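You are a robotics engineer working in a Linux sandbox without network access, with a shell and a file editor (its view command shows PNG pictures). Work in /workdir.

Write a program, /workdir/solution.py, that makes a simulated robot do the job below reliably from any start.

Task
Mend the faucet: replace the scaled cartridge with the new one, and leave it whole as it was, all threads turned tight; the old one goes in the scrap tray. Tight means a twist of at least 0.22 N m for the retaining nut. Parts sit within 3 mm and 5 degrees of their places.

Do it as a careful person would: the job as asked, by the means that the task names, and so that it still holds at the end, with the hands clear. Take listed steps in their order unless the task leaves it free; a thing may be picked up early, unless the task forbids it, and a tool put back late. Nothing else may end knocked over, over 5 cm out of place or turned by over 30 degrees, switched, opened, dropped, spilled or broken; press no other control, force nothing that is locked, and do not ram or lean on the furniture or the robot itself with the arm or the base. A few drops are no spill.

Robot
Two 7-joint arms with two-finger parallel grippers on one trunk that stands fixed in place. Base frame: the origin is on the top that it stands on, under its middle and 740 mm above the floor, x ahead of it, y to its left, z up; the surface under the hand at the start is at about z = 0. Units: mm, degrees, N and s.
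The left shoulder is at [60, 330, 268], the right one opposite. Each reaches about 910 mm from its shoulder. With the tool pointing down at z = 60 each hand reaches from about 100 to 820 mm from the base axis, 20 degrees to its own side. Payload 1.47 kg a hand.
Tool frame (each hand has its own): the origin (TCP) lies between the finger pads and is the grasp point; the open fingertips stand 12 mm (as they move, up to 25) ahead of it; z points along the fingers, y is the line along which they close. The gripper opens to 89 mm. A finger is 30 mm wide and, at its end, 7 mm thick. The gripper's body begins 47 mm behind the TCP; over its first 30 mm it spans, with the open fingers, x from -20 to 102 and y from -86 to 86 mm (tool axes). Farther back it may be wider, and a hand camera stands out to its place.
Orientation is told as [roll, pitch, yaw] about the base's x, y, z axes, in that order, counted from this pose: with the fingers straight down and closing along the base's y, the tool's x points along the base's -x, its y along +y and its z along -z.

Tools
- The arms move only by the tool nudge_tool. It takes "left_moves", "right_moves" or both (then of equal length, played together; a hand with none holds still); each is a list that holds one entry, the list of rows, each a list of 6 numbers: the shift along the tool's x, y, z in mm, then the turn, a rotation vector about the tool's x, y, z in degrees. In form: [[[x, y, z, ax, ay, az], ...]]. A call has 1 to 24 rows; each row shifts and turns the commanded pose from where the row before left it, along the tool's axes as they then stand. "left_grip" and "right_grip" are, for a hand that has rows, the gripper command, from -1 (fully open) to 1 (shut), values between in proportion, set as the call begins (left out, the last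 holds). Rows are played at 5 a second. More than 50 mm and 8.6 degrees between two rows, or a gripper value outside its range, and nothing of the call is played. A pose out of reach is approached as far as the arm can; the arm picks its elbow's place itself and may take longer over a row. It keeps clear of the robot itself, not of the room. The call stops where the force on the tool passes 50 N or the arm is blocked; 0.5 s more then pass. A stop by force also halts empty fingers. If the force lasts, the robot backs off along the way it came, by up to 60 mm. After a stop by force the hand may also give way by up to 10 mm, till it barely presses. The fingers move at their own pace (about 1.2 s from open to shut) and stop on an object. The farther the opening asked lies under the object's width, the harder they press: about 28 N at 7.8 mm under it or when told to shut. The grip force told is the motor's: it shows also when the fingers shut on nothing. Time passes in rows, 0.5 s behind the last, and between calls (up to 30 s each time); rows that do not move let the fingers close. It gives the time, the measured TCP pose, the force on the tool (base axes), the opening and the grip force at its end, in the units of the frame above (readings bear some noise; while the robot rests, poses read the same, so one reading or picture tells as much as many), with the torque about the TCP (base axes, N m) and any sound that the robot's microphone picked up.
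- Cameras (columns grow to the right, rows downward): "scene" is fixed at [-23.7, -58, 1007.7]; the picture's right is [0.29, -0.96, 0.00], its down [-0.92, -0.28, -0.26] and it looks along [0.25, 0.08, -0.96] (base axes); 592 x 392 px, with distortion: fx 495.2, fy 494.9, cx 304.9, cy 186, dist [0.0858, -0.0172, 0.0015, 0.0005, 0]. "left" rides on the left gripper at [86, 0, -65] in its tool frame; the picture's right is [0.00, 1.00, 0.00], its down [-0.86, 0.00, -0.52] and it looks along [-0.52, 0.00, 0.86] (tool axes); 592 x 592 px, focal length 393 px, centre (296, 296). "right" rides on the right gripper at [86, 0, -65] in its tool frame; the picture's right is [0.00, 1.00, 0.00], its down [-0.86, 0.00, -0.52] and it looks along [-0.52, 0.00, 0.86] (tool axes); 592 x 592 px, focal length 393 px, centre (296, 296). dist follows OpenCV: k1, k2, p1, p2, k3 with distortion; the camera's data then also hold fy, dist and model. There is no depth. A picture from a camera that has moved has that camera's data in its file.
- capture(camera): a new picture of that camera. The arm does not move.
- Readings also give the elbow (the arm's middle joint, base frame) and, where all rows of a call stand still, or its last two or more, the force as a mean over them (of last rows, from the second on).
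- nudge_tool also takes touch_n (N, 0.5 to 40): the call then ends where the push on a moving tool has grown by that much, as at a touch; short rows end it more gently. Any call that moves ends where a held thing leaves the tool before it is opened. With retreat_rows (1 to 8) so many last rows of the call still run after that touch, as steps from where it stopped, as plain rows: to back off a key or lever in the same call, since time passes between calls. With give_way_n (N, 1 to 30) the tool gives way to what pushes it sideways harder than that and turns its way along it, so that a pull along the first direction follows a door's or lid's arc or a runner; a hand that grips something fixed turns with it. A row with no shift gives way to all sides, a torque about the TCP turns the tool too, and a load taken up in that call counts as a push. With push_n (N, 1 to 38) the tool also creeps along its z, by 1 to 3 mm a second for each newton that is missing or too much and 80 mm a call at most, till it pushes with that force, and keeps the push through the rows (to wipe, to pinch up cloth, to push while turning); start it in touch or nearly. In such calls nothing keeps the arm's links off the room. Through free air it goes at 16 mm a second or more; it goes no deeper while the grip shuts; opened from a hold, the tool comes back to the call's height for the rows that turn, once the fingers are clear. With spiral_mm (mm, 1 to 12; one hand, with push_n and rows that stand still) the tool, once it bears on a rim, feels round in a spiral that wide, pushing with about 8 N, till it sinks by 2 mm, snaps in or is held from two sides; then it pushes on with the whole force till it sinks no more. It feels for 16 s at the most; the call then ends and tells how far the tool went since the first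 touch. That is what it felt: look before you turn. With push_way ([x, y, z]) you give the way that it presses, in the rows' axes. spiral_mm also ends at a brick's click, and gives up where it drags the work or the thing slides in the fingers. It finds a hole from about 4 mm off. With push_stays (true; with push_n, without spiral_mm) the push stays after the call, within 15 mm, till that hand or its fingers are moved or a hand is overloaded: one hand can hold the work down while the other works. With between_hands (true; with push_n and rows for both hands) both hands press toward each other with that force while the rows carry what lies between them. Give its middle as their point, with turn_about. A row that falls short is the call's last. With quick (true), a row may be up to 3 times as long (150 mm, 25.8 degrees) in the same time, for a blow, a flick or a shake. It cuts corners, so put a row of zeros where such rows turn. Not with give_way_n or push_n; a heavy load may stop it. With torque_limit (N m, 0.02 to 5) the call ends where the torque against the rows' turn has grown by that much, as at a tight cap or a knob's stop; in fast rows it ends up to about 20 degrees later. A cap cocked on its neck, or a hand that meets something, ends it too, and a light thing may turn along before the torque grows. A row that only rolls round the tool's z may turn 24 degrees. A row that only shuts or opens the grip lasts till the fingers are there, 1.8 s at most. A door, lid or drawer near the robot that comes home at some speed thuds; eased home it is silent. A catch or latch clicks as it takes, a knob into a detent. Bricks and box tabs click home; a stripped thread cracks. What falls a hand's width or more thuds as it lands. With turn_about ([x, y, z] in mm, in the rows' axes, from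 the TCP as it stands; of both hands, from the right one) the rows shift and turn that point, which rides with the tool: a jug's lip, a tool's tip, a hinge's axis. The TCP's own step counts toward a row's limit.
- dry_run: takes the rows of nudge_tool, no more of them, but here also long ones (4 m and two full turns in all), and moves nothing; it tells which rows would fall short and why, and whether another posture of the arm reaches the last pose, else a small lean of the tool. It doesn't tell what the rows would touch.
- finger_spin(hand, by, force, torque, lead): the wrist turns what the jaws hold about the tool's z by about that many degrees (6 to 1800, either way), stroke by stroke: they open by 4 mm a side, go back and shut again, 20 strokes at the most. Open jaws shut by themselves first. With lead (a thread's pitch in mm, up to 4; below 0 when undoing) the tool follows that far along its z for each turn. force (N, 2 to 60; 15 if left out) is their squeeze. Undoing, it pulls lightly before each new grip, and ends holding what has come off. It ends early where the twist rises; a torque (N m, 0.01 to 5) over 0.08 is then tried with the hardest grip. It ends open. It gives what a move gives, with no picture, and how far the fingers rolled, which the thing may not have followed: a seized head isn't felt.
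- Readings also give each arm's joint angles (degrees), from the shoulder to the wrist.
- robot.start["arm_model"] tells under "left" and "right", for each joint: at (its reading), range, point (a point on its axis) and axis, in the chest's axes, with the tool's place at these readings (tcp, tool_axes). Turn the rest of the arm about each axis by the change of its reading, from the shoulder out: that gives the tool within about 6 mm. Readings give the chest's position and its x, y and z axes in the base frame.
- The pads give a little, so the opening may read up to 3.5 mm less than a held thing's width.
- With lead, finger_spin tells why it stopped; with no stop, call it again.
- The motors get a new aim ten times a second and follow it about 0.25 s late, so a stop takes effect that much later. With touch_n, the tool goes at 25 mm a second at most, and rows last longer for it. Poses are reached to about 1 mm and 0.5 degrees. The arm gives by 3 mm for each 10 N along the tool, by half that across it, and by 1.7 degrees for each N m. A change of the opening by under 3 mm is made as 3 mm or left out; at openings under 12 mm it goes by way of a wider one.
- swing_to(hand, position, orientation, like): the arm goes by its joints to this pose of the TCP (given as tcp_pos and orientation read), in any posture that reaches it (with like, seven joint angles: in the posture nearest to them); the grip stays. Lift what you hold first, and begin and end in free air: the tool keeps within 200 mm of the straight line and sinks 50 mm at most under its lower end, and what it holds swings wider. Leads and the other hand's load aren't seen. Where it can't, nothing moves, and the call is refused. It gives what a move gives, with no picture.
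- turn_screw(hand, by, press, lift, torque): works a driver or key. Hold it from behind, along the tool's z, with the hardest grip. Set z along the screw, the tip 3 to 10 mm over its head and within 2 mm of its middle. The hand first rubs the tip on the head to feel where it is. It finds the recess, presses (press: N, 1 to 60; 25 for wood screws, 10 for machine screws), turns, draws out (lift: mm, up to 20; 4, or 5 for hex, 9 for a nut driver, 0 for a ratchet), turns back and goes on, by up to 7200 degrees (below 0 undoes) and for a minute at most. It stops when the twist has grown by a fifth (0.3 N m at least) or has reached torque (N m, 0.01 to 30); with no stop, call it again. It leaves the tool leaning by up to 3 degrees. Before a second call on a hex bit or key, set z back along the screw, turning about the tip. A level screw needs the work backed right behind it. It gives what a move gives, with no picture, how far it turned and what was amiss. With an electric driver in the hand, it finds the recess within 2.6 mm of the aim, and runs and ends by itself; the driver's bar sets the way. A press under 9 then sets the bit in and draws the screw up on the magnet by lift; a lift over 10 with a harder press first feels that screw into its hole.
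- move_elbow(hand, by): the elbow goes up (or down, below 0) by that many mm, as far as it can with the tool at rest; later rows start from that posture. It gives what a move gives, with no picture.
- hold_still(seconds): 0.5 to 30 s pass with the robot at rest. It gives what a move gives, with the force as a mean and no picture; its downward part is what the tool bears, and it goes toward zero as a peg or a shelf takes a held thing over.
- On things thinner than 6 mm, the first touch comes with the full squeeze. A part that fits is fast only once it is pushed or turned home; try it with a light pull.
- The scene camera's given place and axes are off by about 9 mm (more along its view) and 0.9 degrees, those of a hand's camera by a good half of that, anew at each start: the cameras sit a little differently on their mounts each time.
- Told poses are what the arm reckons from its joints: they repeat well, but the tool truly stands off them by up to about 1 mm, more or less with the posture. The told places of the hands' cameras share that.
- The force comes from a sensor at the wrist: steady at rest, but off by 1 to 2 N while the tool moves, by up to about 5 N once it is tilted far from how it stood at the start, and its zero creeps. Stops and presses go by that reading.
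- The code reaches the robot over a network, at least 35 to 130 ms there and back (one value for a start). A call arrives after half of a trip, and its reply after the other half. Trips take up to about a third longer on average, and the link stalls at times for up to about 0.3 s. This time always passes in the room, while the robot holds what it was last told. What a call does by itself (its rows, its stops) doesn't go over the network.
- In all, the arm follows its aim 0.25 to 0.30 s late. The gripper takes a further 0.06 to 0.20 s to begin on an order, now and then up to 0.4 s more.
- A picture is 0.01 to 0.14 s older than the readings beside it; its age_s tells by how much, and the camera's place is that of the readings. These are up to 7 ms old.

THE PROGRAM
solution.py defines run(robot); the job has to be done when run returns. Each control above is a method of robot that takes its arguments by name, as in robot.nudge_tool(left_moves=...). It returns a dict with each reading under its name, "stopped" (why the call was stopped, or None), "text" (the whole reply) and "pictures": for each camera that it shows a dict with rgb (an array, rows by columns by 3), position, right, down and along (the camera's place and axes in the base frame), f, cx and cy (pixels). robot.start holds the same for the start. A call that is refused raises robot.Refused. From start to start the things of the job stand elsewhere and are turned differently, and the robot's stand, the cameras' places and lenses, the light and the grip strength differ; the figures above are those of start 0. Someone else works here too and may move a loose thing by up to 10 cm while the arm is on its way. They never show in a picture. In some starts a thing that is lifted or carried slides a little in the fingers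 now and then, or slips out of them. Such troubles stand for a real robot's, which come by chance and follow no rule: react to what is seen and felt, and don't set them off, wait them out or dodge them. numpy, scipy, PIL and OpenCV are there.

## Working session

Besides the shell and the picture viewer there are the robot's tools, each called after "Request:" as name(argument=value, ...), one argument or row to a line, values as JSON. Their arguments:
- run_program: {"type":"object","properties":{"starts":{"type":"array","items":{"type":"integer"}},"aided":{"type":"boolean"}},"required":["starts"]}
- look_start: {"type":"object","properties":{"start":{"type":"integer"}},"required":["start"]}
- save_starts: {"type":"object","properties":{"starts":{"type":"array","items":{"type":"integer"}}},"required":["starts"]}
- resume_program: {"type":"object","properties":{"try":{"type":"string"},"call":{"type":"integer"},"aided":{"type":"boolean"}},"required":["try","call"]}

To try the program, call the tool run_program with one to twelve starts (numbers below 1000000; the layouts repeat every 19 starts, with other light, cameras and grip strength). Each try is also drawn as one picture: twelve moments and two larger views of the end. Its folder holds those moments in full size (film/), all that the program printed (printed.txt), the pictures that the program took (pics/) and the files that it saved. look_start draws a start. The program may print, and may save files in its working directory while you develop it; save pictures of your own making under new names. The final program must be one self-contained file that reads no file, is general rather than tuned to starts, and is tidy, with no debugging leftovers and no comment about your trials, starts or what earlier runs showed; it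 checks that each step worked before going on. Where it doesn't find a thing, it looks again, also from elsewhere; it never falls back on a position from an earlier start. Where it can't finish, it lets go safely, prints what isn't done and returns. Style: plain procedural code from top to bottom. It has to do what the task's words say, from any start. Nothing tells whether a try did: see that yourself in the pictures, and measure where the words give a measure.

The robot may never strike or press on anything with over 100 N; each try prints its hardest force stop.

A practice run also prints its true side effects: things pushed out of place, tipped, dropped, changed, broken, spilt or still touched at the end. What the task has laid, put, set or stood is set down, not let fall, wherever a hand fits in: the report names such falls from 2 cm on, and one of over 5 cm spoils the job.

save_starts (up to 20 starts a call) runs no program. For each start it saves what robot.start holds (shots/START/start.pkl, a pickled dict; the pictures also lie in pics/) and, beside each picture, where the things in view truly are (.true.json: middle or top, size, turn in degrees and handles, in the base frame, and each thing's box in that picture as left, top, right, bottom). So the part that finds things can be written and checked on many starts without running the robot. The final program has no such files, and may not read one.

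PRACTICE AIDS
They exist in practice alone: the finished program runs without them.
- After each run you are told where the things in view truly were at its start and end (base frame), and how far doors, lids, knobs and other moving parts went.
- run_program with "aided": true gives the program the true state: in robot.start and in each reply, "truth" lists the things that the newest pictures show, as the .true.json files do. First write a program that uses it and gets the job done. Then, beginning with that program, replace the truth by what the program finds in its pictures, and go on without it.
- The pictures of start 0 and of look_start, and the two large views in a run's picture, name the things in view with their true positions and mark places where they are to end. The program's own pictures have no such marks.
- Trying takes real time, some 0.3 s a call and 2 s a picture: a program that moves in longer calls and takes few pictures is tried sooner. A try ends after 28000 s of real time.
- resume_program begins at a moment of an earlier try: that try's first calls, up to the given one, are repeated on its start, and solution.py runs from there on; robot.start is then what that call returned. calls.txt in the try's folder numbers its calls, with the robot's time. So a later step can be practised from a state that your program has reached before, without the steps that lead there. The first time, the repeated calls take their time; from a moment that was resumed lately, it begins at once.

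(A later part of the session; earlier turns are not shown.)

```bash
cd /workdir && cat src/d_room.py
```

```text
# ---------------------------------------------------------------- keeping clear of things
# A block is an upright prism: (middle, yaw, half length, half width, rounding, bottom, top).

def obstacles(without=()):
    blocks = [(ORIGIN, 0, 0, 0, 52, 0, 62), (ORIGIN, 0, 0, 0, 30, 0, 700),
              (np.array([-14.0, 0.0]), 0, 88, 19, 8, 88, 106)]
    for hand in HANDS:
        blocks += [(shoulder[hand], 0, 0, 0, 65, 0, 30), (shoulder[hand], 0, 0, 0, 55, 0, 330)]
    if not parts:
        return blocks
    place, back = room['wall']
    blocks.append((place + 100 * unit(back), back, 100, 2000, 0, 0, 2000))
    place, yaw = room['faucet']
    if 'faucet' not in without:
        blocks += [(place, yaw - 20, 88, 58, 0, 0, PLATE_TOP), (place, 0, 0, 0, 25, 0, BODY_TOP)]
        blocks += [(place + out * unit(yaw), yaw, 14, 0, 11, 40 + 0.23 * out, 72 + 0.23 * out) for out in (35, 60, 85, 112)]
    place, yaw = room['tray']
    for side in (-1, 1):
        blocks += [(place + turned((63.5 * side, 0), yaw), yaw, 1.5, 50, 0, 0, TRAY_RIM),
                   (place + turned((0, 48.5 * side), yaw), yaw, 65, 1.5, 0, 0, TRAY_RIM)]
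    place, back = room['leaflet']
    for share in np.arange(8) / 8:
        front = 145 * share
        blocks.append((place + (front + 195) / 2 * unit(back), back, (195 - front) / 2, 212, 0, 0,
                       265 * share + 33))
    in_hand = [part['name'] for part, _ in held.values()]
    for name, part in parts.items():
        if name not in in_hand and name not in without and not (part['fitted'] and 'faucet' in without):
            for low, high in lie_of(part)['bounds']:
                half = (high - low)[:2] / 2
                blocks.append((part['place'] + turned(low[:2] + half, part['yaw']), part['yaw'], *(half - 0.8 * min(half)),
                               0.8 * min(half), part['foot'] + low[2], part['foot'] + high[2]))
    return blocks


def fingertips(opening):
    """How far the fingertips stand ahead of the TCP."""
    return np.sqrt(55 ** 2 - (opening / 2 - 8.9) ** 2) - 30


def hand_balls(opening):
    """The hand as balls (x, y, z, radius) in tool axes."""
    tip, half = fingertips(opening), opening / 2
    balls = [(88, 0, -72, 28), (50, 0, -85, 25), (0, 0, -120, 48), (0, 0, -180, 55), (0, 0, -240, 60)]
    for side in (-1, 1):
        balls += [(x, side * (half + 4), tip - 5, 5) for x in (-10, 0, 10)]
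        balls += [(x, side * (half + 6), tip - back, 7) for x in (-8, 8) for back in (17, 30)]
        balls += [(0, side * (half + 12), tip - 45, 17), (0, side * (half + 22), tip - 64, 22),
                  (0, side * 25, -78, 31)]
    return np.array(balls, float)


def grip_stop(grip, place, yaw, foot):
    """The hand's stop at which it has that grip on a part that stands there."""
    heading = yaw + grip['turn']
    along = tool_axes(heading, grip['tilt'])[:, 2]
    return np.r_[place + turned(grip['offset'], yaw), foot + grip['hold'] - 16] - 16 * along, heading, grip['tilt']


def pick_stop(grip, part):
    return grip_stop(grip, part['place'], part['yaw'], part['foot'])


def backed_off(stop, by):
    place, heading, tilt = stop
    return place - by * tool_axes(heading, tilt)[:, 2], heading, tilt


def load_balls(part, grip):
    """A gripped part's hull as small balls in tool axes."""
    points = lie_of(part)['shape']['points'][::7]
    if part['fallen'] and not part['fitted']:
        points = np.r_[points, points - ASKEW * UP]
    place, axes = pose_of(grip_stop(grip, ORIGIN, 0, 0))
    return np.c_[(points - place) @ axes, np.full(len(points), 2.0)]


def clearance(balls, places, axes, blocks):
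    """The least gap between the balls and the blocks, for each place of the TCP."""
    points = np.asarray(places)[..., None, :] + balls[:, :3] @ axes.T
    least = np.full(points.shape[:-1], np.inf)
    for middle, yaw, half_length, half_width, rounding, bottom, top in blocks:
        out = np.abs(turned(points[..., :2] - middle, -yaw)) - (half_length, half_width)
        flat = np.linalg.norm(np.maximum(out, 0), axis=-1) + np.minimum(out.max(-1), 0) - rounding
        tall = np.maximum(bottom - points[..., 2], points[..., 2] - top)
        gap = np.hypot(np.maximum(flat, 0), np.maximum(tall, 0)) + np.minimum(np.maximum(flat, tall), 0)
        least = np.minimum(least, gap)
    return (least - balls[:, 3]).min(-1)


def routes(hand, stop):
    """Ways to the stop: straight on, or with the hand's turn made on the way, first, last or high up."""
    start = stop_of(aim[hand])
    middle = np.r_[lookout(hand)[:2], max(start[0][2], stop[0][2])]
    return [[stop]] + [[(via, outward(hand, via) + wrist_roll(hand, *end[:2]), end[2]) for end in (start, stop)] + [stop]
                       for via in (middle, start[0], stop[0], lookout(hand))]


def in_reach(hand, stops):
    return any(can_follow(hand, route + stops[1:]) for route in routes(hand, stops[0])[::4])


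def raised(hand, route, balls, step):
    """The route lifted over the things on the way, and by how much it is tighter than at its ends."""
    blocks = obstacles()
    line = [aim[hand]] + path(hand, route, step=step - 5, turn=7.5)
    lifts = np.arange(0, 320, 8.0)
    need, widest = [], []
    for place, axes in line:
        gaps = clearance(balls, place + lifts[:, None] * UP, axes, blocks)
        tight = np.flatnonzero(gaps < min(14, gaps[-1] - 1))
        need.append(place[2] + lifts[tight[-1] + 1] if len(tight) else 0)
        widest.append(gaps[-1])
    need = np.max([need, need[1:] + [0], [0] + need[:-1]], axis=0)
    heights = np.minimum(np.maximum.accumulate(need), np.maximum.accumulate(need[::-1])[::-1])
    stops = [stop_of((np.r_[place[:2], max(place[2], height)], axes)) for (place, axes), height in zip(line, heights)]
    return stops + route[-1:], min(14, widest[0], widest[-1]) - min(widest)


def travel(hand, stop, opening=None):
    """Goes to the stop, as low as the things on the way allow."""
    balls = hand_balls(max(reading[hand + '_grip_width'], opening or 0))
    step = 45.0
    if hand in held:
        balls, step = np.r_[balls, load_balls(*held[hand])], 25.0
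    ways = []
    for route in routes(hand, stop):
        stops, lack = raised(hand, route, balls, step)
        ways.append((max(lack, 3) + 10 * (not can_follow(hand, stops)), stops))
        if ways[-1][0] == 3:
            break
    go(hand, min(ways, key=lambda way: way[0])[1], step, opening=opening)


def lookout(hand):
    return np.array([260.0, 110.0 * SIDE[hand], 450.0])


def back_out(hand):
    """Frees an arm that is held up, by the roomiest short move that it can make."""
    blocks, balls = obstacles(), hand_balls(reading[hand + '_grip_width'])
    stops = [shifted(hand, np.r_[40 * unit(way), rise]) for way in range(0, 360, 30) for rise in (10, 40)]
    stops.sort(key=lambda stop: -min(clearance(balls, *pose_of(stop), blocks), 30) - 0.3 * elbow_room(hand, stop))
    stop = next((stop for stop in stops if can_follow(hand, [stop])), None)
    if stop:
        ease_to(hand, pose_of(stop))


def retire(hand):
    """Lifts the hand out of the other one's way, with the elbow upright."""
    place, heading, _ = stop_of(aim[hand])
    rest = np.r_[shoulder[hand] + 260 * unit(rest_side[hand]), 600]
    if np.linalg.norm(place - rest) < 10:
        return
    roll = np.clip(wrist_roll(hand, place, heading), -60, 60)
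    for _ in range(4):
        try:
            if aim[hand][0][2] < 399 and parts:
                travel(hand, (lookout(hand), outward(hand, lookout(hand)) + roll, 0))
            go(hand, [shifted(hand, max(0, 400 - aim[hand][0][2]) * UP)])
            break
        except Stuck:
            back_out(hand)
    if aim[hand][0][2] < 300:
        raise Stuck(f'the {hand} arm does not come free')
    with suppress(Stuck):
        go(hand, [(rest, rest_side[hand] + roll, 0)])
    posture = [-SIDE[hand] * rest_side[hand], -15, 0, 65, 0, 130, SIDE[hand] * roll]
    with suppress(robot.Refused):
        reading.update(robot.swing_to(hand=hand, position=rest.tolist(), like=[float(angle) for angle in posture],
                                      orientation=[0, 0, float(wrap(rest_side[hand] + roll + 180))]))
        aim[hand] = measured(hand)


def other(hand):
    return HANDS[1 - HANDS.index(hand)]


def bare(places):
    """How far the bare table reaches round each place."""
    cells = np.rint((np.asarray(places) - MAP_CORNER) / MAP_CELL).astype(int)
    cells = np.clip(cells, 0, np.array(room['bare'].shape[::-1]) - 1)
    return room['bare'][cells[..., 1], cells[..., 0]]


def free_spot(hand, worker):
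    """A place and yaw on the table where this hand can stand its part and the worker can take it again."""
    part, grip = held[hand]
    faucet = room['faucet'][0]
    places = grid(faucet, 375, 15)
    usable = bare(places) > 40
    for each in (hand, worker):
        usable &= (distance(places, shoulder[each]) > 260) & (distance(places, shoulder[each]) < 620)
    places = places[usable]
    blocks = obstacles(without=[part['name']])
    balls = np.r_[hand_balls(grip['opening']), load_balls(part, grip)]
    next_hand = np.array([[0, 0, 46, 60 if part['tip'] or not grip['fits'] else 0]])
    leeway = clearance(next_hand, np.c_[places, np.zeros(len(places))], np.eye(3), blocks)
    site = (0.1 * np.minimum(bare(places), 110) + 0.08 * np.minimum(wall_gap(places), wall_gap(faucet) + 80)
            - 0.06 * distance(places, faucet) - 0.04 * distance(places, aim[hand][0])
            + 0.05 * np.minimum(distance(places, shoulder[other(worker)]), 330))
    choices = []
    for heading in range(0, 360, 20):
        offset, _, tilt = grip_stop(grip, ORIGIN, heading - grip['turn'], 0)
        tcps = np.c_[places, np.zeros(len(places))] + offset
        gaps = np.min([clearance(balls, tcps + lift * UP, tool_axes(heading, tilt), blocks) for lift in (0, 50)], 0)
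        rolls = np.abs([wrist_roll(worker, places, heading - grip['turn'] + each['turn'])
                        for each in fitting_grips(worker, part)]).min(0)
        rolls = np.maximum(rolls, np.abs(wrist_roll(hand, places, heading)))
        cramped = np.maximum(250 - elbow_room(hand, (tcps, heading, tilt)), 0)
        merit = (site + np.minimum(np.minimum(gaps, leeway), 35) - 0.5 * cramped - 0.04 * rolls - 30 * (rolls > 105)
                 - 0.03 * abs(wrap(heading - stop_of(aim[hand])[1])))
        choices += [(merit[i], places[i], heading) for i in np.flatnonzero((gaps > 10) & (rolls < 125))]
    choices.sort(key=lambda choice: -choice[0])
    while choices:
        _, place, heading = choices[0]
        stop = grip_stop(grip, place, heading - grip['turn'], 0)
        if in_reach(hand, [backed_off(stop, 110), stop]):
            return place, heading - grip['turn']
        choices = [each for each in choices if distance(each[1], place) > 40 or abs(wrap(each[2] - heading)) > 45]
    raise Trouble(f'there is no free spot for the {part["name"]}')
```

```bash
cd /workdir && cat src/e_job.py
```

```text
# ---------------------------------------------------------------- taking and setting down

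def grips_of(form, tilts):
    return [dict(turn=turn, tilt=tilt, hold=form['hold'] + 0.15 * abs(tilt), offset=form['offset'], width=form['width'],
                 opening=form['width'] + 21, fits=False) for turn in range(0, 360, form['period']) for tilt in tilts]


def fitting_grips(worker, part):
    """The grips with which the worker can put the part into the faucet, or pass it over where it is tipped."""
    return [dict(grip, fits=True) for grip in grips_of(lie_of(part), [0]) if part['tip'] or part['kind'] == 'nut'
            or abs(wrist_roll(worker, room['faucet'][0], seated_yaw(part['kind']) + grip['turn'])) < 130]


def shifting_grips(part, tilts):
    """The grips that serve only to move the part to a better place."""
    return grips_of(NECK if part['kind'] == 'cartridge' and not part['tip'] else lie_of(part), tilts)


def dragging_grips(part):
    """No true grips: the lowest edge of the shut fingers rests on the middle of the part's top."""
    low, high = lie_of(part)['bounds'][0]
    grips = grips_of(dict(hold=high[2] + 37, offset=(low + high)[:2] / 2, width=0, period=30), (0, -20, 20))
    return [dict(grip, offset=grip['offset'] + grip['tilt'] / 2 * unit(grip['turn']), opening=2) for grip in grips]


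def way_out(stop):
    """The stops by which a gripped part leaves the table; a leaning hand first draws it out sideways."""
    place, heading, tilt = stop
    aside = np.r_[-45 * np.sign(tilt) * unit(heading), 0]
    return [(place + shift, heading, tilt) for shift in (5 * UP, 5 * UP + aside, 20 * UP + aside)]


def best_grip(hand, part, grips, least_gap):
    """The roomiest of the grips that the arm reaches, or None."""
    blocks = obstacles(without=['faucet' if part['fitted'] else part['name']])
    choices = []
    for grip in grips:
        stop = pick_stop(grip, part)
        way = [backed_off(stop, by)[0] for by in (0, 25, LOOK_FROM)]
        gap = clearance(hand_balls(grip['opening']), way, tool_axes(*stop[1:]), blocks).min()
        if grip['tilt'] and grip['width'] and clearance(load_balls(dict(part, fallen=False), grip),
                                                        *pose_of(way_out(stop)[1]), blocks) < 0:
            continue
        roll = abs(wrist_roll(hand, stop[0], stop[1]))
        swing = abs(wrap(stop[1] - stop_of(aim[hand])[1]))
        folded = max(0, 220 - elbow_room(hand, way_out(stop)[-1]))
        misses = sum(abs(wrap(stop[1] - heading, 180)) < 25 for heading in part['missed'])
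        if gap > least_gap and roll < 130:
            merit = min(gap, 20) - 0.04 * roll - 0.03 * swing - 0.1 * abs(grip['tilt']) - 0.3 * folded - 15 * misses
            choices.append((merit, grip, stop))
    for _, grip, stop in sorted(choices, key=lambda choice: -choice[0])[:25]:
        if in_reach(hand, [backed_off(stop, 130), stop] + way_out(stop)):
            return grip
    return None


def choose_grip(worker, part):
    """The hand that takes the part, and its grip."""
    options = [(worker, fitting_grips(worker, part), 7)]
    if not part['fitted']:
        shifting = shifting_grips(part, (0, -20, 20, -35, 35))
        options += [(hand, grips, least_gap) for grips, least_gap in ((shifting, 7), (shifting, 0), (dragging_grips(part), 0))
                    for hand in (worker, other(worker))]
    for hand, grips, least_gap in options:
        retire(other(hand))
        grip = best_grip(hand, part, grips, least_gap)
        if grip:
            return hand, grip
    raise Trouble(f'no hand can get at the {part["name"]}')


def hover_over(worker, part):
    """Brings a hand before the part and sees it from there; gives that hand and its grip."""
    for attempt in range(8):
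        known = part['place']
        if part['lost']:
            search(worker, part)
        seen_twice = attempt > 0 and distance(known, part['place']) < 5
        hand, grip = choose_grip(worker, part)
        expected = pick_stop(grip, part)
        travel(hand, backed_off(expected, LOOK_FROM), grip['opening'])
        part['lost'] = not sight(hand, part) and not seen_twice
        found = pick_stop(grip, part)
        if not part['lost'] and np.linalg.norm(found[0] - expected[0]) < 8 and abs(wrap(found[1] - expected[1])) < 12:
            return hand, grip
    raise Trouble(f'the {part["name"]} can not be pinned down')


def grasp(hand, part, grip):
    """Shuts the fingers on the part below them. False, with the hand back up, where that fails.

    A fallen part may lean on an edge, so the fingers go down beside it as far as they can."""
    stop = pick_stop(grip, part)
    feel = part['fallen'] and not part['fitted'] and grip['hold'] < 50
    settle(hand, backed_off(stop, LOOK_FROM - 12))
    arrived = ease_to(hand, pose_of(pick_stop(grip, dict(part, foot=0)) if feel else stop))
    if feel and not arrived:
        go(hand, [shifted(hand, (1.5 + fingertips(grip['width']) - fingertips(grip['opening'])) * UP)])
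    if arrived or feel:
        set_jaws(hand, 0)
        if holds(hand, grip):
            held[hand] = part, grip
            part['missed'] = []
            return True
        set_jaws(hand, grip['opening'])
    go(hand, [backed_off(stop, LOOK_FROM)])
    part['missed'].append(stop[1])
    part['lost'] = not part['fitted'] or len(part['missed']) > 1
    return False


def drag(hand, part, grip):
    """Draws a part that the fingers can't get round into the open, with a light push on its top."""
    stop = pick_stop(grip, part)
    blocks, axes = obstacles(without=[part['name']]), pose_of(stop)[1]
    balls = np.r_[hand_balls(grip['opening']), load_balls(dict(part, fallen=False), grip)]
    shifts = np.arange(0, 200, 10)[:, None, None] * np.c_[unit(np.arange(0, 360, 10)), np.zeros(36)]
    gaps = clearance(balls, stop[0] + shifts, axes, blocks)
    scrape = np.maximum(np.minimum(gaps[0], 5) - np.minimum.accumulate(gaps), 0)
    open_air = clearance(np.zeros((1, 4)), np.r_[stop[0][:2], 70] + shifts, axes, blocks)
    merits = (np.minimum(open_air, 85) + np.minimum(gaps, 20) + np.minimum(bare(part['place'] + shifts[..., :2]), 40)
              - 6 * scrape - 0.15 * np.linalg.norm(shifts, axis=-1))
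    go(hand, [stop], step=15)
    for shift in shifts[2:].reshape(-1, 3)[np.argsort(-merits[2:], axis=None)][:120:3]:
        if can_follow(hand, [shifted(hand, shift - 12 * UP)]):
            bear_down(hand, 4)
            play(hand, path(hand, [shifted(hand, shift)], step=6), push_n=4, push_way=(axes.T @ -UP).round(4).tolist())
            aim[hand] = measured(hand)
            break
    part.update(place=part['place'] + (aim[hand][0] - stop[0])[:2], lost=True)
    go(hand, [backed_off(stop_of(aim[hand]), LOOK_FROM)], step=20)


def lift(hand):
    part, grip = held[hand]
    if part['fitted']:
        if part['kind'] == 'nut':
            unscrew(hand)
        under = [each['foot'] + PARTS[each['kind']]['height'] for each in parts.values()
                 if each['fitted'] and each is not part]
        rise = max(under + [BODY_TOP]) + 16 - part['foot']
        go(hand, [shifted(hand, 8 * UP)], step=3)
        go(hand, [shifted(hand, (rise - 8) * UP)], step=10)
        part['fitted'] = False
    else:
        place, heading, _ = stop_of(aim[hand])
        go(hand, way_out((place, heading, grip['tilt'])), step=10)


def release(hand):
    _, grip = held.pop(hand)
    set_jaws(hand, grip['opening'])
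    go(hand, [backed_off(stop_of(aim[hand]), LOOK_FROM)], step=20)


def stand(hand, place, yaw, foot):
    """Lowers the held part till the table or the tray bears it. False, with it back up, where it meets something else."""
    part, grip = held[hand]
    stop = grip_stop(grip, place, yaw, foot)
    slack = ASKEW * part['fallen']
    travel(hand, (stop[0] + (22 + slack) * UP, *stop[1:]))
    if bear_down(hand, 4) > stop[0][2] + 16 + slack:
        go(hand, [shifted(hand, 25 * UP)], step=10)
        return False
    part.update(place=place, yaw=yaw, foot=foot, lost=part['lost'] or part['fallen'], fallen=False)
    release(hand)
    return True


def set_aside(hand, worker):
    part, _ = held[hand]
    for _ in range(3):
        place, yaw = free_spot(hand, worker)
        if stand(hand, place, yaw, 0):
            return True
        cv2.circle(room['bare'], np.rint((place - MAP_CORNER) / MAP_CELL).astype(int), int(70 / MAP_CELL), 0, -1)
    raise Trouble(f'the {part["name"]} can not be set down')


def into_tray(hand, worker):
    part, grip = held[hand]
    for _ in range(4):
        middle, yaw = room['tray']
        blocks = obstacles()
        choices = []
        for offset in [ORIGIN] if part['tip'] else grid(ORIGIN, 1, 1) * (32, 16):
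            place = middle + turned(offset, yaw)
            for heading in range(0, 360, 20):
                stop = grip_stop(grip, place, heading - grip['turn'], TRAY_FLOOR)
                gap = clearance(hand_balls(grip['opening']), stop[0], tool_axes(*stop[1:]), blocks)
                merit = (min(gap, 25) + 0.5 * min(elbow_room(hand, stop), 230) - 0.1 * np.linalg.norm(offset)
                         - 0.04 * abs(wrist_roll(hand, place, heading)))
                choices.append((merit, place, stop))
        place, stop = next(((place, stop) for _, place, stop in sorted(choices, key=lambda choice: -choice[0])[:60:2]
                            if in_reach(hand, [backed_off(stop, 80), stop])), (None, None))
        if stop is None:
            raise Trouble('the tray is out of reach')
        travel(hand, backed_off(stop, 70))
        if not find_tray([look(hand)]) and not find_tray(views_round(hand, middle)):
            raise Trouble('the tray is not to be found')
        place = room['tray'][0] + turned(place - middle, wrap(room['tray'][1] - yaw, 180))
        if distance(room['tray'][0], middle) < 15 and stand(hand, place, stop[1] - grip['turn'], TRAY_FLOOR):
            return True
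    raise Trouble('the old cartridge can not be set into the tray')


# ---------------------------------------------------------------- righting a tipped part

def easy_stop(hand, place):
    return place, -60.0 * SIDE[hand], 60.0


def drawn_back(pose, by):
    return pose[0] - by * pose[1][:, 2], pose[1]


def plan_passing(giver):
    """The other hand's grip on the part's top end, its pose in the giver's tool axes, and the giver's pose."""
    part, grip = held[giver]
    lie, hands = lie_of(part), (giver, other(giver))
    place, axes = pose_of(grip_stop(grip, ORIGIN, 0, 0))
    easy = np.concatenate([pose_of(easy_stop(hand, place))[1].T[::2] for hand in hands])
    choices = []
    for taking in shifting_grips(dict(part, tip=0), [0]):
        upright = pose_of(grip_stop(taking, ORIGIN, 0, 0))
        shift, turn = (lie['origin'] + lie['axes'] @ upright[0] - place) @ axes, axes.T @ lie['axes'] @ upright[1]
        gaps = []
        for width in ('width', 'opening'):
            mine, theirs = hand_balls(grip[width]), hand_balls(taking[width])
            gaps.append((distance_matrix(mine[:, :3], shift + theirs[:, :3] @ turn.T) - mine[:, 3:] - theirs[:, 3]).min())
        both, strain = Rotation.align_vectors(easy, np.r_[np.eye(3)[::2], turn.T[::2]], weights=[1, 4, 1.1, 4])
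        choices.append((min(*gaps, 10) - 3 * strain, taking, shift, turn, both.as_matrix()))
    _, taking, shift, turn, axes = max(choices, key=lambda choice: choice[0])
    blocks, balls = obstacles(), hand_balls(FULLY_OPEN)
    places = np.array([(x, y, z) for x in range(200, 481, 20) for y in range(-200, 201, 20) for z in range(480, 601, 20)])
    margins = []
    for hand, pose in zip(hands, [(places, axes), (places + axes @ shift, axes @ turn)]):
        for by in (0, 110):
            span = np.linalg.norm(arm_span(hand, drawn_back(pose, by)), axis=1)
            margins += [clearance(balls, *drawn_back(pose, by), blocks) - 45, span - 260, 580 - span,
                        wall_gap(drawn_back(pose, HAND_LENGTH + by)[0]) - 170]
    margins = np.min(margins, axis=0)
    best = np.argmax(np.minimum(margins, 25) - 0.05 * (places[:, 2] + np.abs(places[:, 1])))
    if margins[best] < -20:
        raise Trouble(f'there is no room to turn the {part["name"]} over')
    return taking, (shift, turn), (places[best], axes)


def pass_over(giver):
    """The other hand takes the tipped part by its top end, in the air. Gives the hand that then holds it."""
    taker = other(giver)
    part, grip = held[giver]
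    taking, (shift, turn), (place, axes) = plan_passing(giver)
    waits = {giver: easy_stop(giver, drawn_back((place, axes), 80)[0]),
             taker: easy_stop(taker, drawn_back((place + axes @ shift, axes @ turn), 110)[0])}
    turned_away = []
    try:
        for hand in (giver, taker):
            travel(hand, waits[hand], taking['opening'] if hand == taker else None)
            turned_away.insert(0, hand)
            if not glide(hand, (waits[hand][0], axes @ turn if hand == taker else axes)):
                return giver
            note_drift(hand)
        glide(giver, (place, axes))
        place, axes = measured(giver)
        target = place + axes @ shift, axes @ turn
        glide(taker, drawn_back(target, 40))
        note_drift(taker)
        ease_to(taker, target)
        if np.linalg.norm(measured(taker)[0] - target[0]) < 4:
            set_jaws(taker, 0)
            if holds(taker, taking):
                held[taker] = held.pop(giver)[0], taking
                part.update(tip=0, lost=True)
        empty, opening = (giver, grip['opening']) if taker in held else (taker, taking['opening'])
        set_jaws(empty, opening)
        glide(empty, (waits[empty][0], aim[empty][1]), step=12)
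        return other(empty)
    finally:
        for hand in turned_away:
            with suppress(Dropped):
                glide(hand, (waits[hand][0], aim[hand][1]))
            with suppress(Dropped):
                glide(hand, pose_of(waits[hand]))


# ---------------------------------------------------------------- work at the faucet

def roll_by(hand, angle, rate, rise=0.0, **options):
    """Turns the hand about the faucet's axis, counter-clockwise for angles above 0."""
    place, heading, _ = stop_of(aim[hand])
    shares = np.linspace(0, 1, int(np.ceil(abs(angle) / rate)) + 1)[1:]
    return play(hand, [(place + share * rise * UP, tool_axes(heading + share * angle, 0)) for share in shares], **options)


def regrip_nut(hand, toward, height):
    """Lets the nut go, winds the wrist by whole flats up to that roll and grips again."""
    part, grip = held.pop(hand)
    place, heading, _ = stop_of(aim[hand])
    angle = 60 * np.trunc((toward - wrist_roll(hand, place, heading)) / 60)
    set_jaws(hand, 46)
    roll_by(hand, angle, 20)
    settle(hand, (np.r_[room['faucet'][0], height], heading + angle, 0))
    set_jaws(hand, 0)
    held[hand] = part, grip


def is_fast(hand):
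    """Whether the held part resists a light pull."""
    stop = stop_of(aim[hand])
    play(hand, path(hand, [(stop[0] + 4 * UP, *stop[1:])], step=2))
    fast = upward_force(hand) < -2.8
    play(hand, path(hand, [stop]))
    return fast


def unscrew(hand):
    """Turns the nut up by half turns, under a light pull, till it comes away."""
    height = aim[hand][0][2]
    for stroke in range(12):
        regrip_nut(hand, -110, height + min(stroke / 2, THREAD_TURNS) * THREAD_PITCH)
        go(hand, [shifted(hand, 1.5 * UP)])
        roll_by(hand, 180, 15, THREAD_PITCH / 2)
        if not is_fast(hand):
            return
    raise Trouble('the retaining nut does not come off')


def twist(hand, samples):
    """The mean torque against tightening."""
    torques = []
    for _ in range(samples):
        reading.update(robot.hold_still(seconds=0.5))
        torques.append(reading[hand + '_ft_torque'][2])
    return float(np.mean(torques))


def tighten(hand, zero):
    """Turns the seated nut in small steps until the measured twist is enough."""
    for _ in range(16):
        roll_by(hand, -2, 2)
        torque = twist(hand, 3) - zero
        if torque > NUT_TWIST - 0.05:
            torque = twist(hand, 12) - zero
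        slipping = reading[hand + '_grip_width'] > PARTS['nut']['width'] + 1
        if torque > NUT_TWIST or slipping and torque > 0.27:
            print(f'The nut is turned with {torque:.2f} N m.')
            roll_by(hand, 2, 2)
            return True
        if slipping:
            break
    return False


def screw_on(hand, zero):
    """Turns the nut down its thread and tight. False where it does not take the thread."""
    lowest = PARTS['nut']['seat'] + PARTS['nut']['hold']
    turns = 0.0
    for _ in range(30):
        roll = wrist_roll(hand, *stop_of(aim[hand])[:2])
        if roll < -65:
            if turns > 3.4 and not is_fast(hand):
                break
            regrip_nut(hand, 110, lowest + max(0, THREAD_TURNS - turns) * THREAD_PITCH)
            continue
        stroke = min(roll + 100, 180)
        free = roll_by(hand, -stroke, 12, -2 * THREAD_PITCH * stroke / 360, torque_limit=0.14)
        turns += (roll - wrist_roll(hand, *stop_of(aim[hand])[:2])) / 360
        if not free and (twist(hand, 3) - zero > 0.04 or turns > 2.7) and tighten(hand, zero):
            return True
    return False


def press_top(hand, part, force):
    """Pushes the part home with the fingertips. False where its top then stands too high."""
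    form = PARTS[part['kind']]
    opening = 23
    level = form['seat'] + form['height'] + fingertips(opening)
    heading = stop_of(aim[hand])[1]
    set_jaws(hand, opening)
    settle(hand, (np.r_[room['faucet'][0], level + 10], heading, 0))
    bear_down(hand, 5)
    high = bear_down(hand, force) - level
    go(hand, [(np.r_[room['faucet'][0], level + 30], heading, 0)], step=15)
    return high < 2.0


def is_home(hand, part):
    """Presses the part that was just let go, and tells whether it sits as it should."""
    if part['kind'] == 'cartridge':
        return True
    if part['kind'] == 'nut':
        return press_top(hand, part, 5)
    if not any(press_top(hand, part, force) and 'snap' in heard for force in (30, 36)):
        return False
    if part['kind'] == 'dome':
        return True
    set_jaws(hand, FULLY_OPEN)
    error = lever_error(hand)
    part['yaw'] = seated_yaw('lever') + error
    return abs(error) < 3.2


def into_faucet(hand, worker):
    """Fits the held part. False where it is not home; it then lies on the table or loosely on the faucet."""
    part, grip = held[hand]
    form = PARTS[part['kind']]
    place, yaw = room['faucet'][0], seated_yaw(part['kind'])
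    if part['kind'] == 'nut':
        yaw = outward(hand, place) + 90 - grip['turn']
    seat = grip_stop(grip, place, yaw, form['seat'])
    top = max([each['foot'] + PARTS[each['kind']]['height'] for each in parts.values() if each['fitted']] + [BODY_TOP])
    above = backed_off(seat, top + 16 - form['seat'])
    travel(hand, above)
    settle(hand, above)
    heard.clear()
    zero = twist(hand, 3) if part['kind'] == 'nut' else 0
    limit = seat[0][2] + (13 if part['kind'] == 'nut' else 9)
    height = bear_down(hand, 6)
    if height > limit:
        height = bear_down(hand, 9, spiral_mm=4)
    if height > limit or part['kind'] == 'nut' and not screw_on(hand, zero):
        go(hand, [shifted(hand, (above[0][2] - aim[hand][0][2]) * UP)], step=10)
        set_aside(hand, worker)
        return False
    part.update(place=place, yaw=stop_of(aim[hand])[1] - grip['turn'], foot=form['seat'], fitted=True)
    release(hand)
    part['fallen'] = not is_home(hand, part)
    return not part['fallen']


def take(worker, part):
    """The hand that has lifted the part, or None."""
    hand, grip = hover_over(worker, part)
    if not grip['width']:
        drag(hand, part, grip)
    elif grasp(hand, part, grip):
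        lift(hand)
        return hand
    return None


def shift_part(worker, name, deliver):
    """Takes the part and delivers it. One that is badly held or tipped goes by way of the table."""
    part = parts[name]
    for _ in range(16):
        try:
            hand = next(iter(held), None) or take(worker, part)
            if hand is None:
                continue
            fits = held[hand][1]['fits']
            if deliver is set_aside or fits and (deliver is into_tray or not part['fallen'] and not part['tip']):
                if deliver(hand, worker):
                    return
                continue
            if fits and part['tip'] and not part['fallen']:
                hand = pass_over(hand)
                retire(other(hand))
            if hand in held:
                set_aside(hand, worker)
        except (Dropped, Stuck) as mishap:
            print(f'Beginning anew: {mishap}.')
            for hand in HANDS:
                if hand in held and part['fitted']:
                    release(hand)
                if isinstance(mishap, Stuck):
                    retire(hand)
                elif aim[hand][0][2] < 250:
                    go(hand, [shifted(hand, 60 * UP)], opening=45)
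    raise Trouble(f'the {name} does not get to its place')


def let_go_safely(hand):
    """Sets down what the hand holds, on a free spot or else on whatever is beneath, and lifts the hand away."""
    with suppress(Trouble, robot.Refused):
        if hand in held and not held[hand][0]['fitted']:
            set_aside(hand, hand)
    with suppress(Trouble, robot.Refused):
        if hand in held:
            place, heading, _ = stop_of(aim[hand])
            ease_to(hand, pose_of((np.r_[place[:2], 20], heading, 0)))
            release(hand)
    try:
        retire(hand)
    except (Trouble, robot.Refused):
        print(f'The {hand} hand could not be lifted away.')


STEPS = [('take the lever off', 'lever', set_aside),
         ('take the dome cover off', 'dome', set_aside),
         ('unscrew the retaining nut', 'nut', set_aside),
         ('put the old cartridge into the tray', 'old cartridge', into_tray),
         ('put the new cartridge in', 'new cartridge', into_faucet),
         ('screw the retaining nut tight', 'nut', into_faucet),
         ('put the dome cover on', 'dome', into_faucet),
         ('put the lever on', 'lever', into_faucet)]


def run(the_robot):
    global robot
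    robot = the_robot
    reading.update(robot.start)
    room['wall'] = np.array([1500.0, 0.0]), 0.0
    for hand in HANDS:
        aim[hand] = measured(hand)
        shoulder[hand] = np.array(robot.start['arm_model'][hand]['point'][0][:2])
        rest_side[hand] = outward(hand, aim[hand][0])
        mounting[hand] = np.zeros(6)
    steps = list(STEPS)
    try:
        views = survey()
        worker = 'left' if room['faucet'][0][1] > -25 else 'right'
        centre_on_faucet(worker, views)
        while steps:
            shift_part(worker, *steps[0][1:])
            steps.pop(0)
        print('The faucet is mended.')
    except (Trouble, robot.Refused) as trouble:
        print(f'Giving up: {trouble}. Not done: ' + '; '.join(step[0] for step in steps))
    for hand in HANDS:
        let_go_safely(hand)
```

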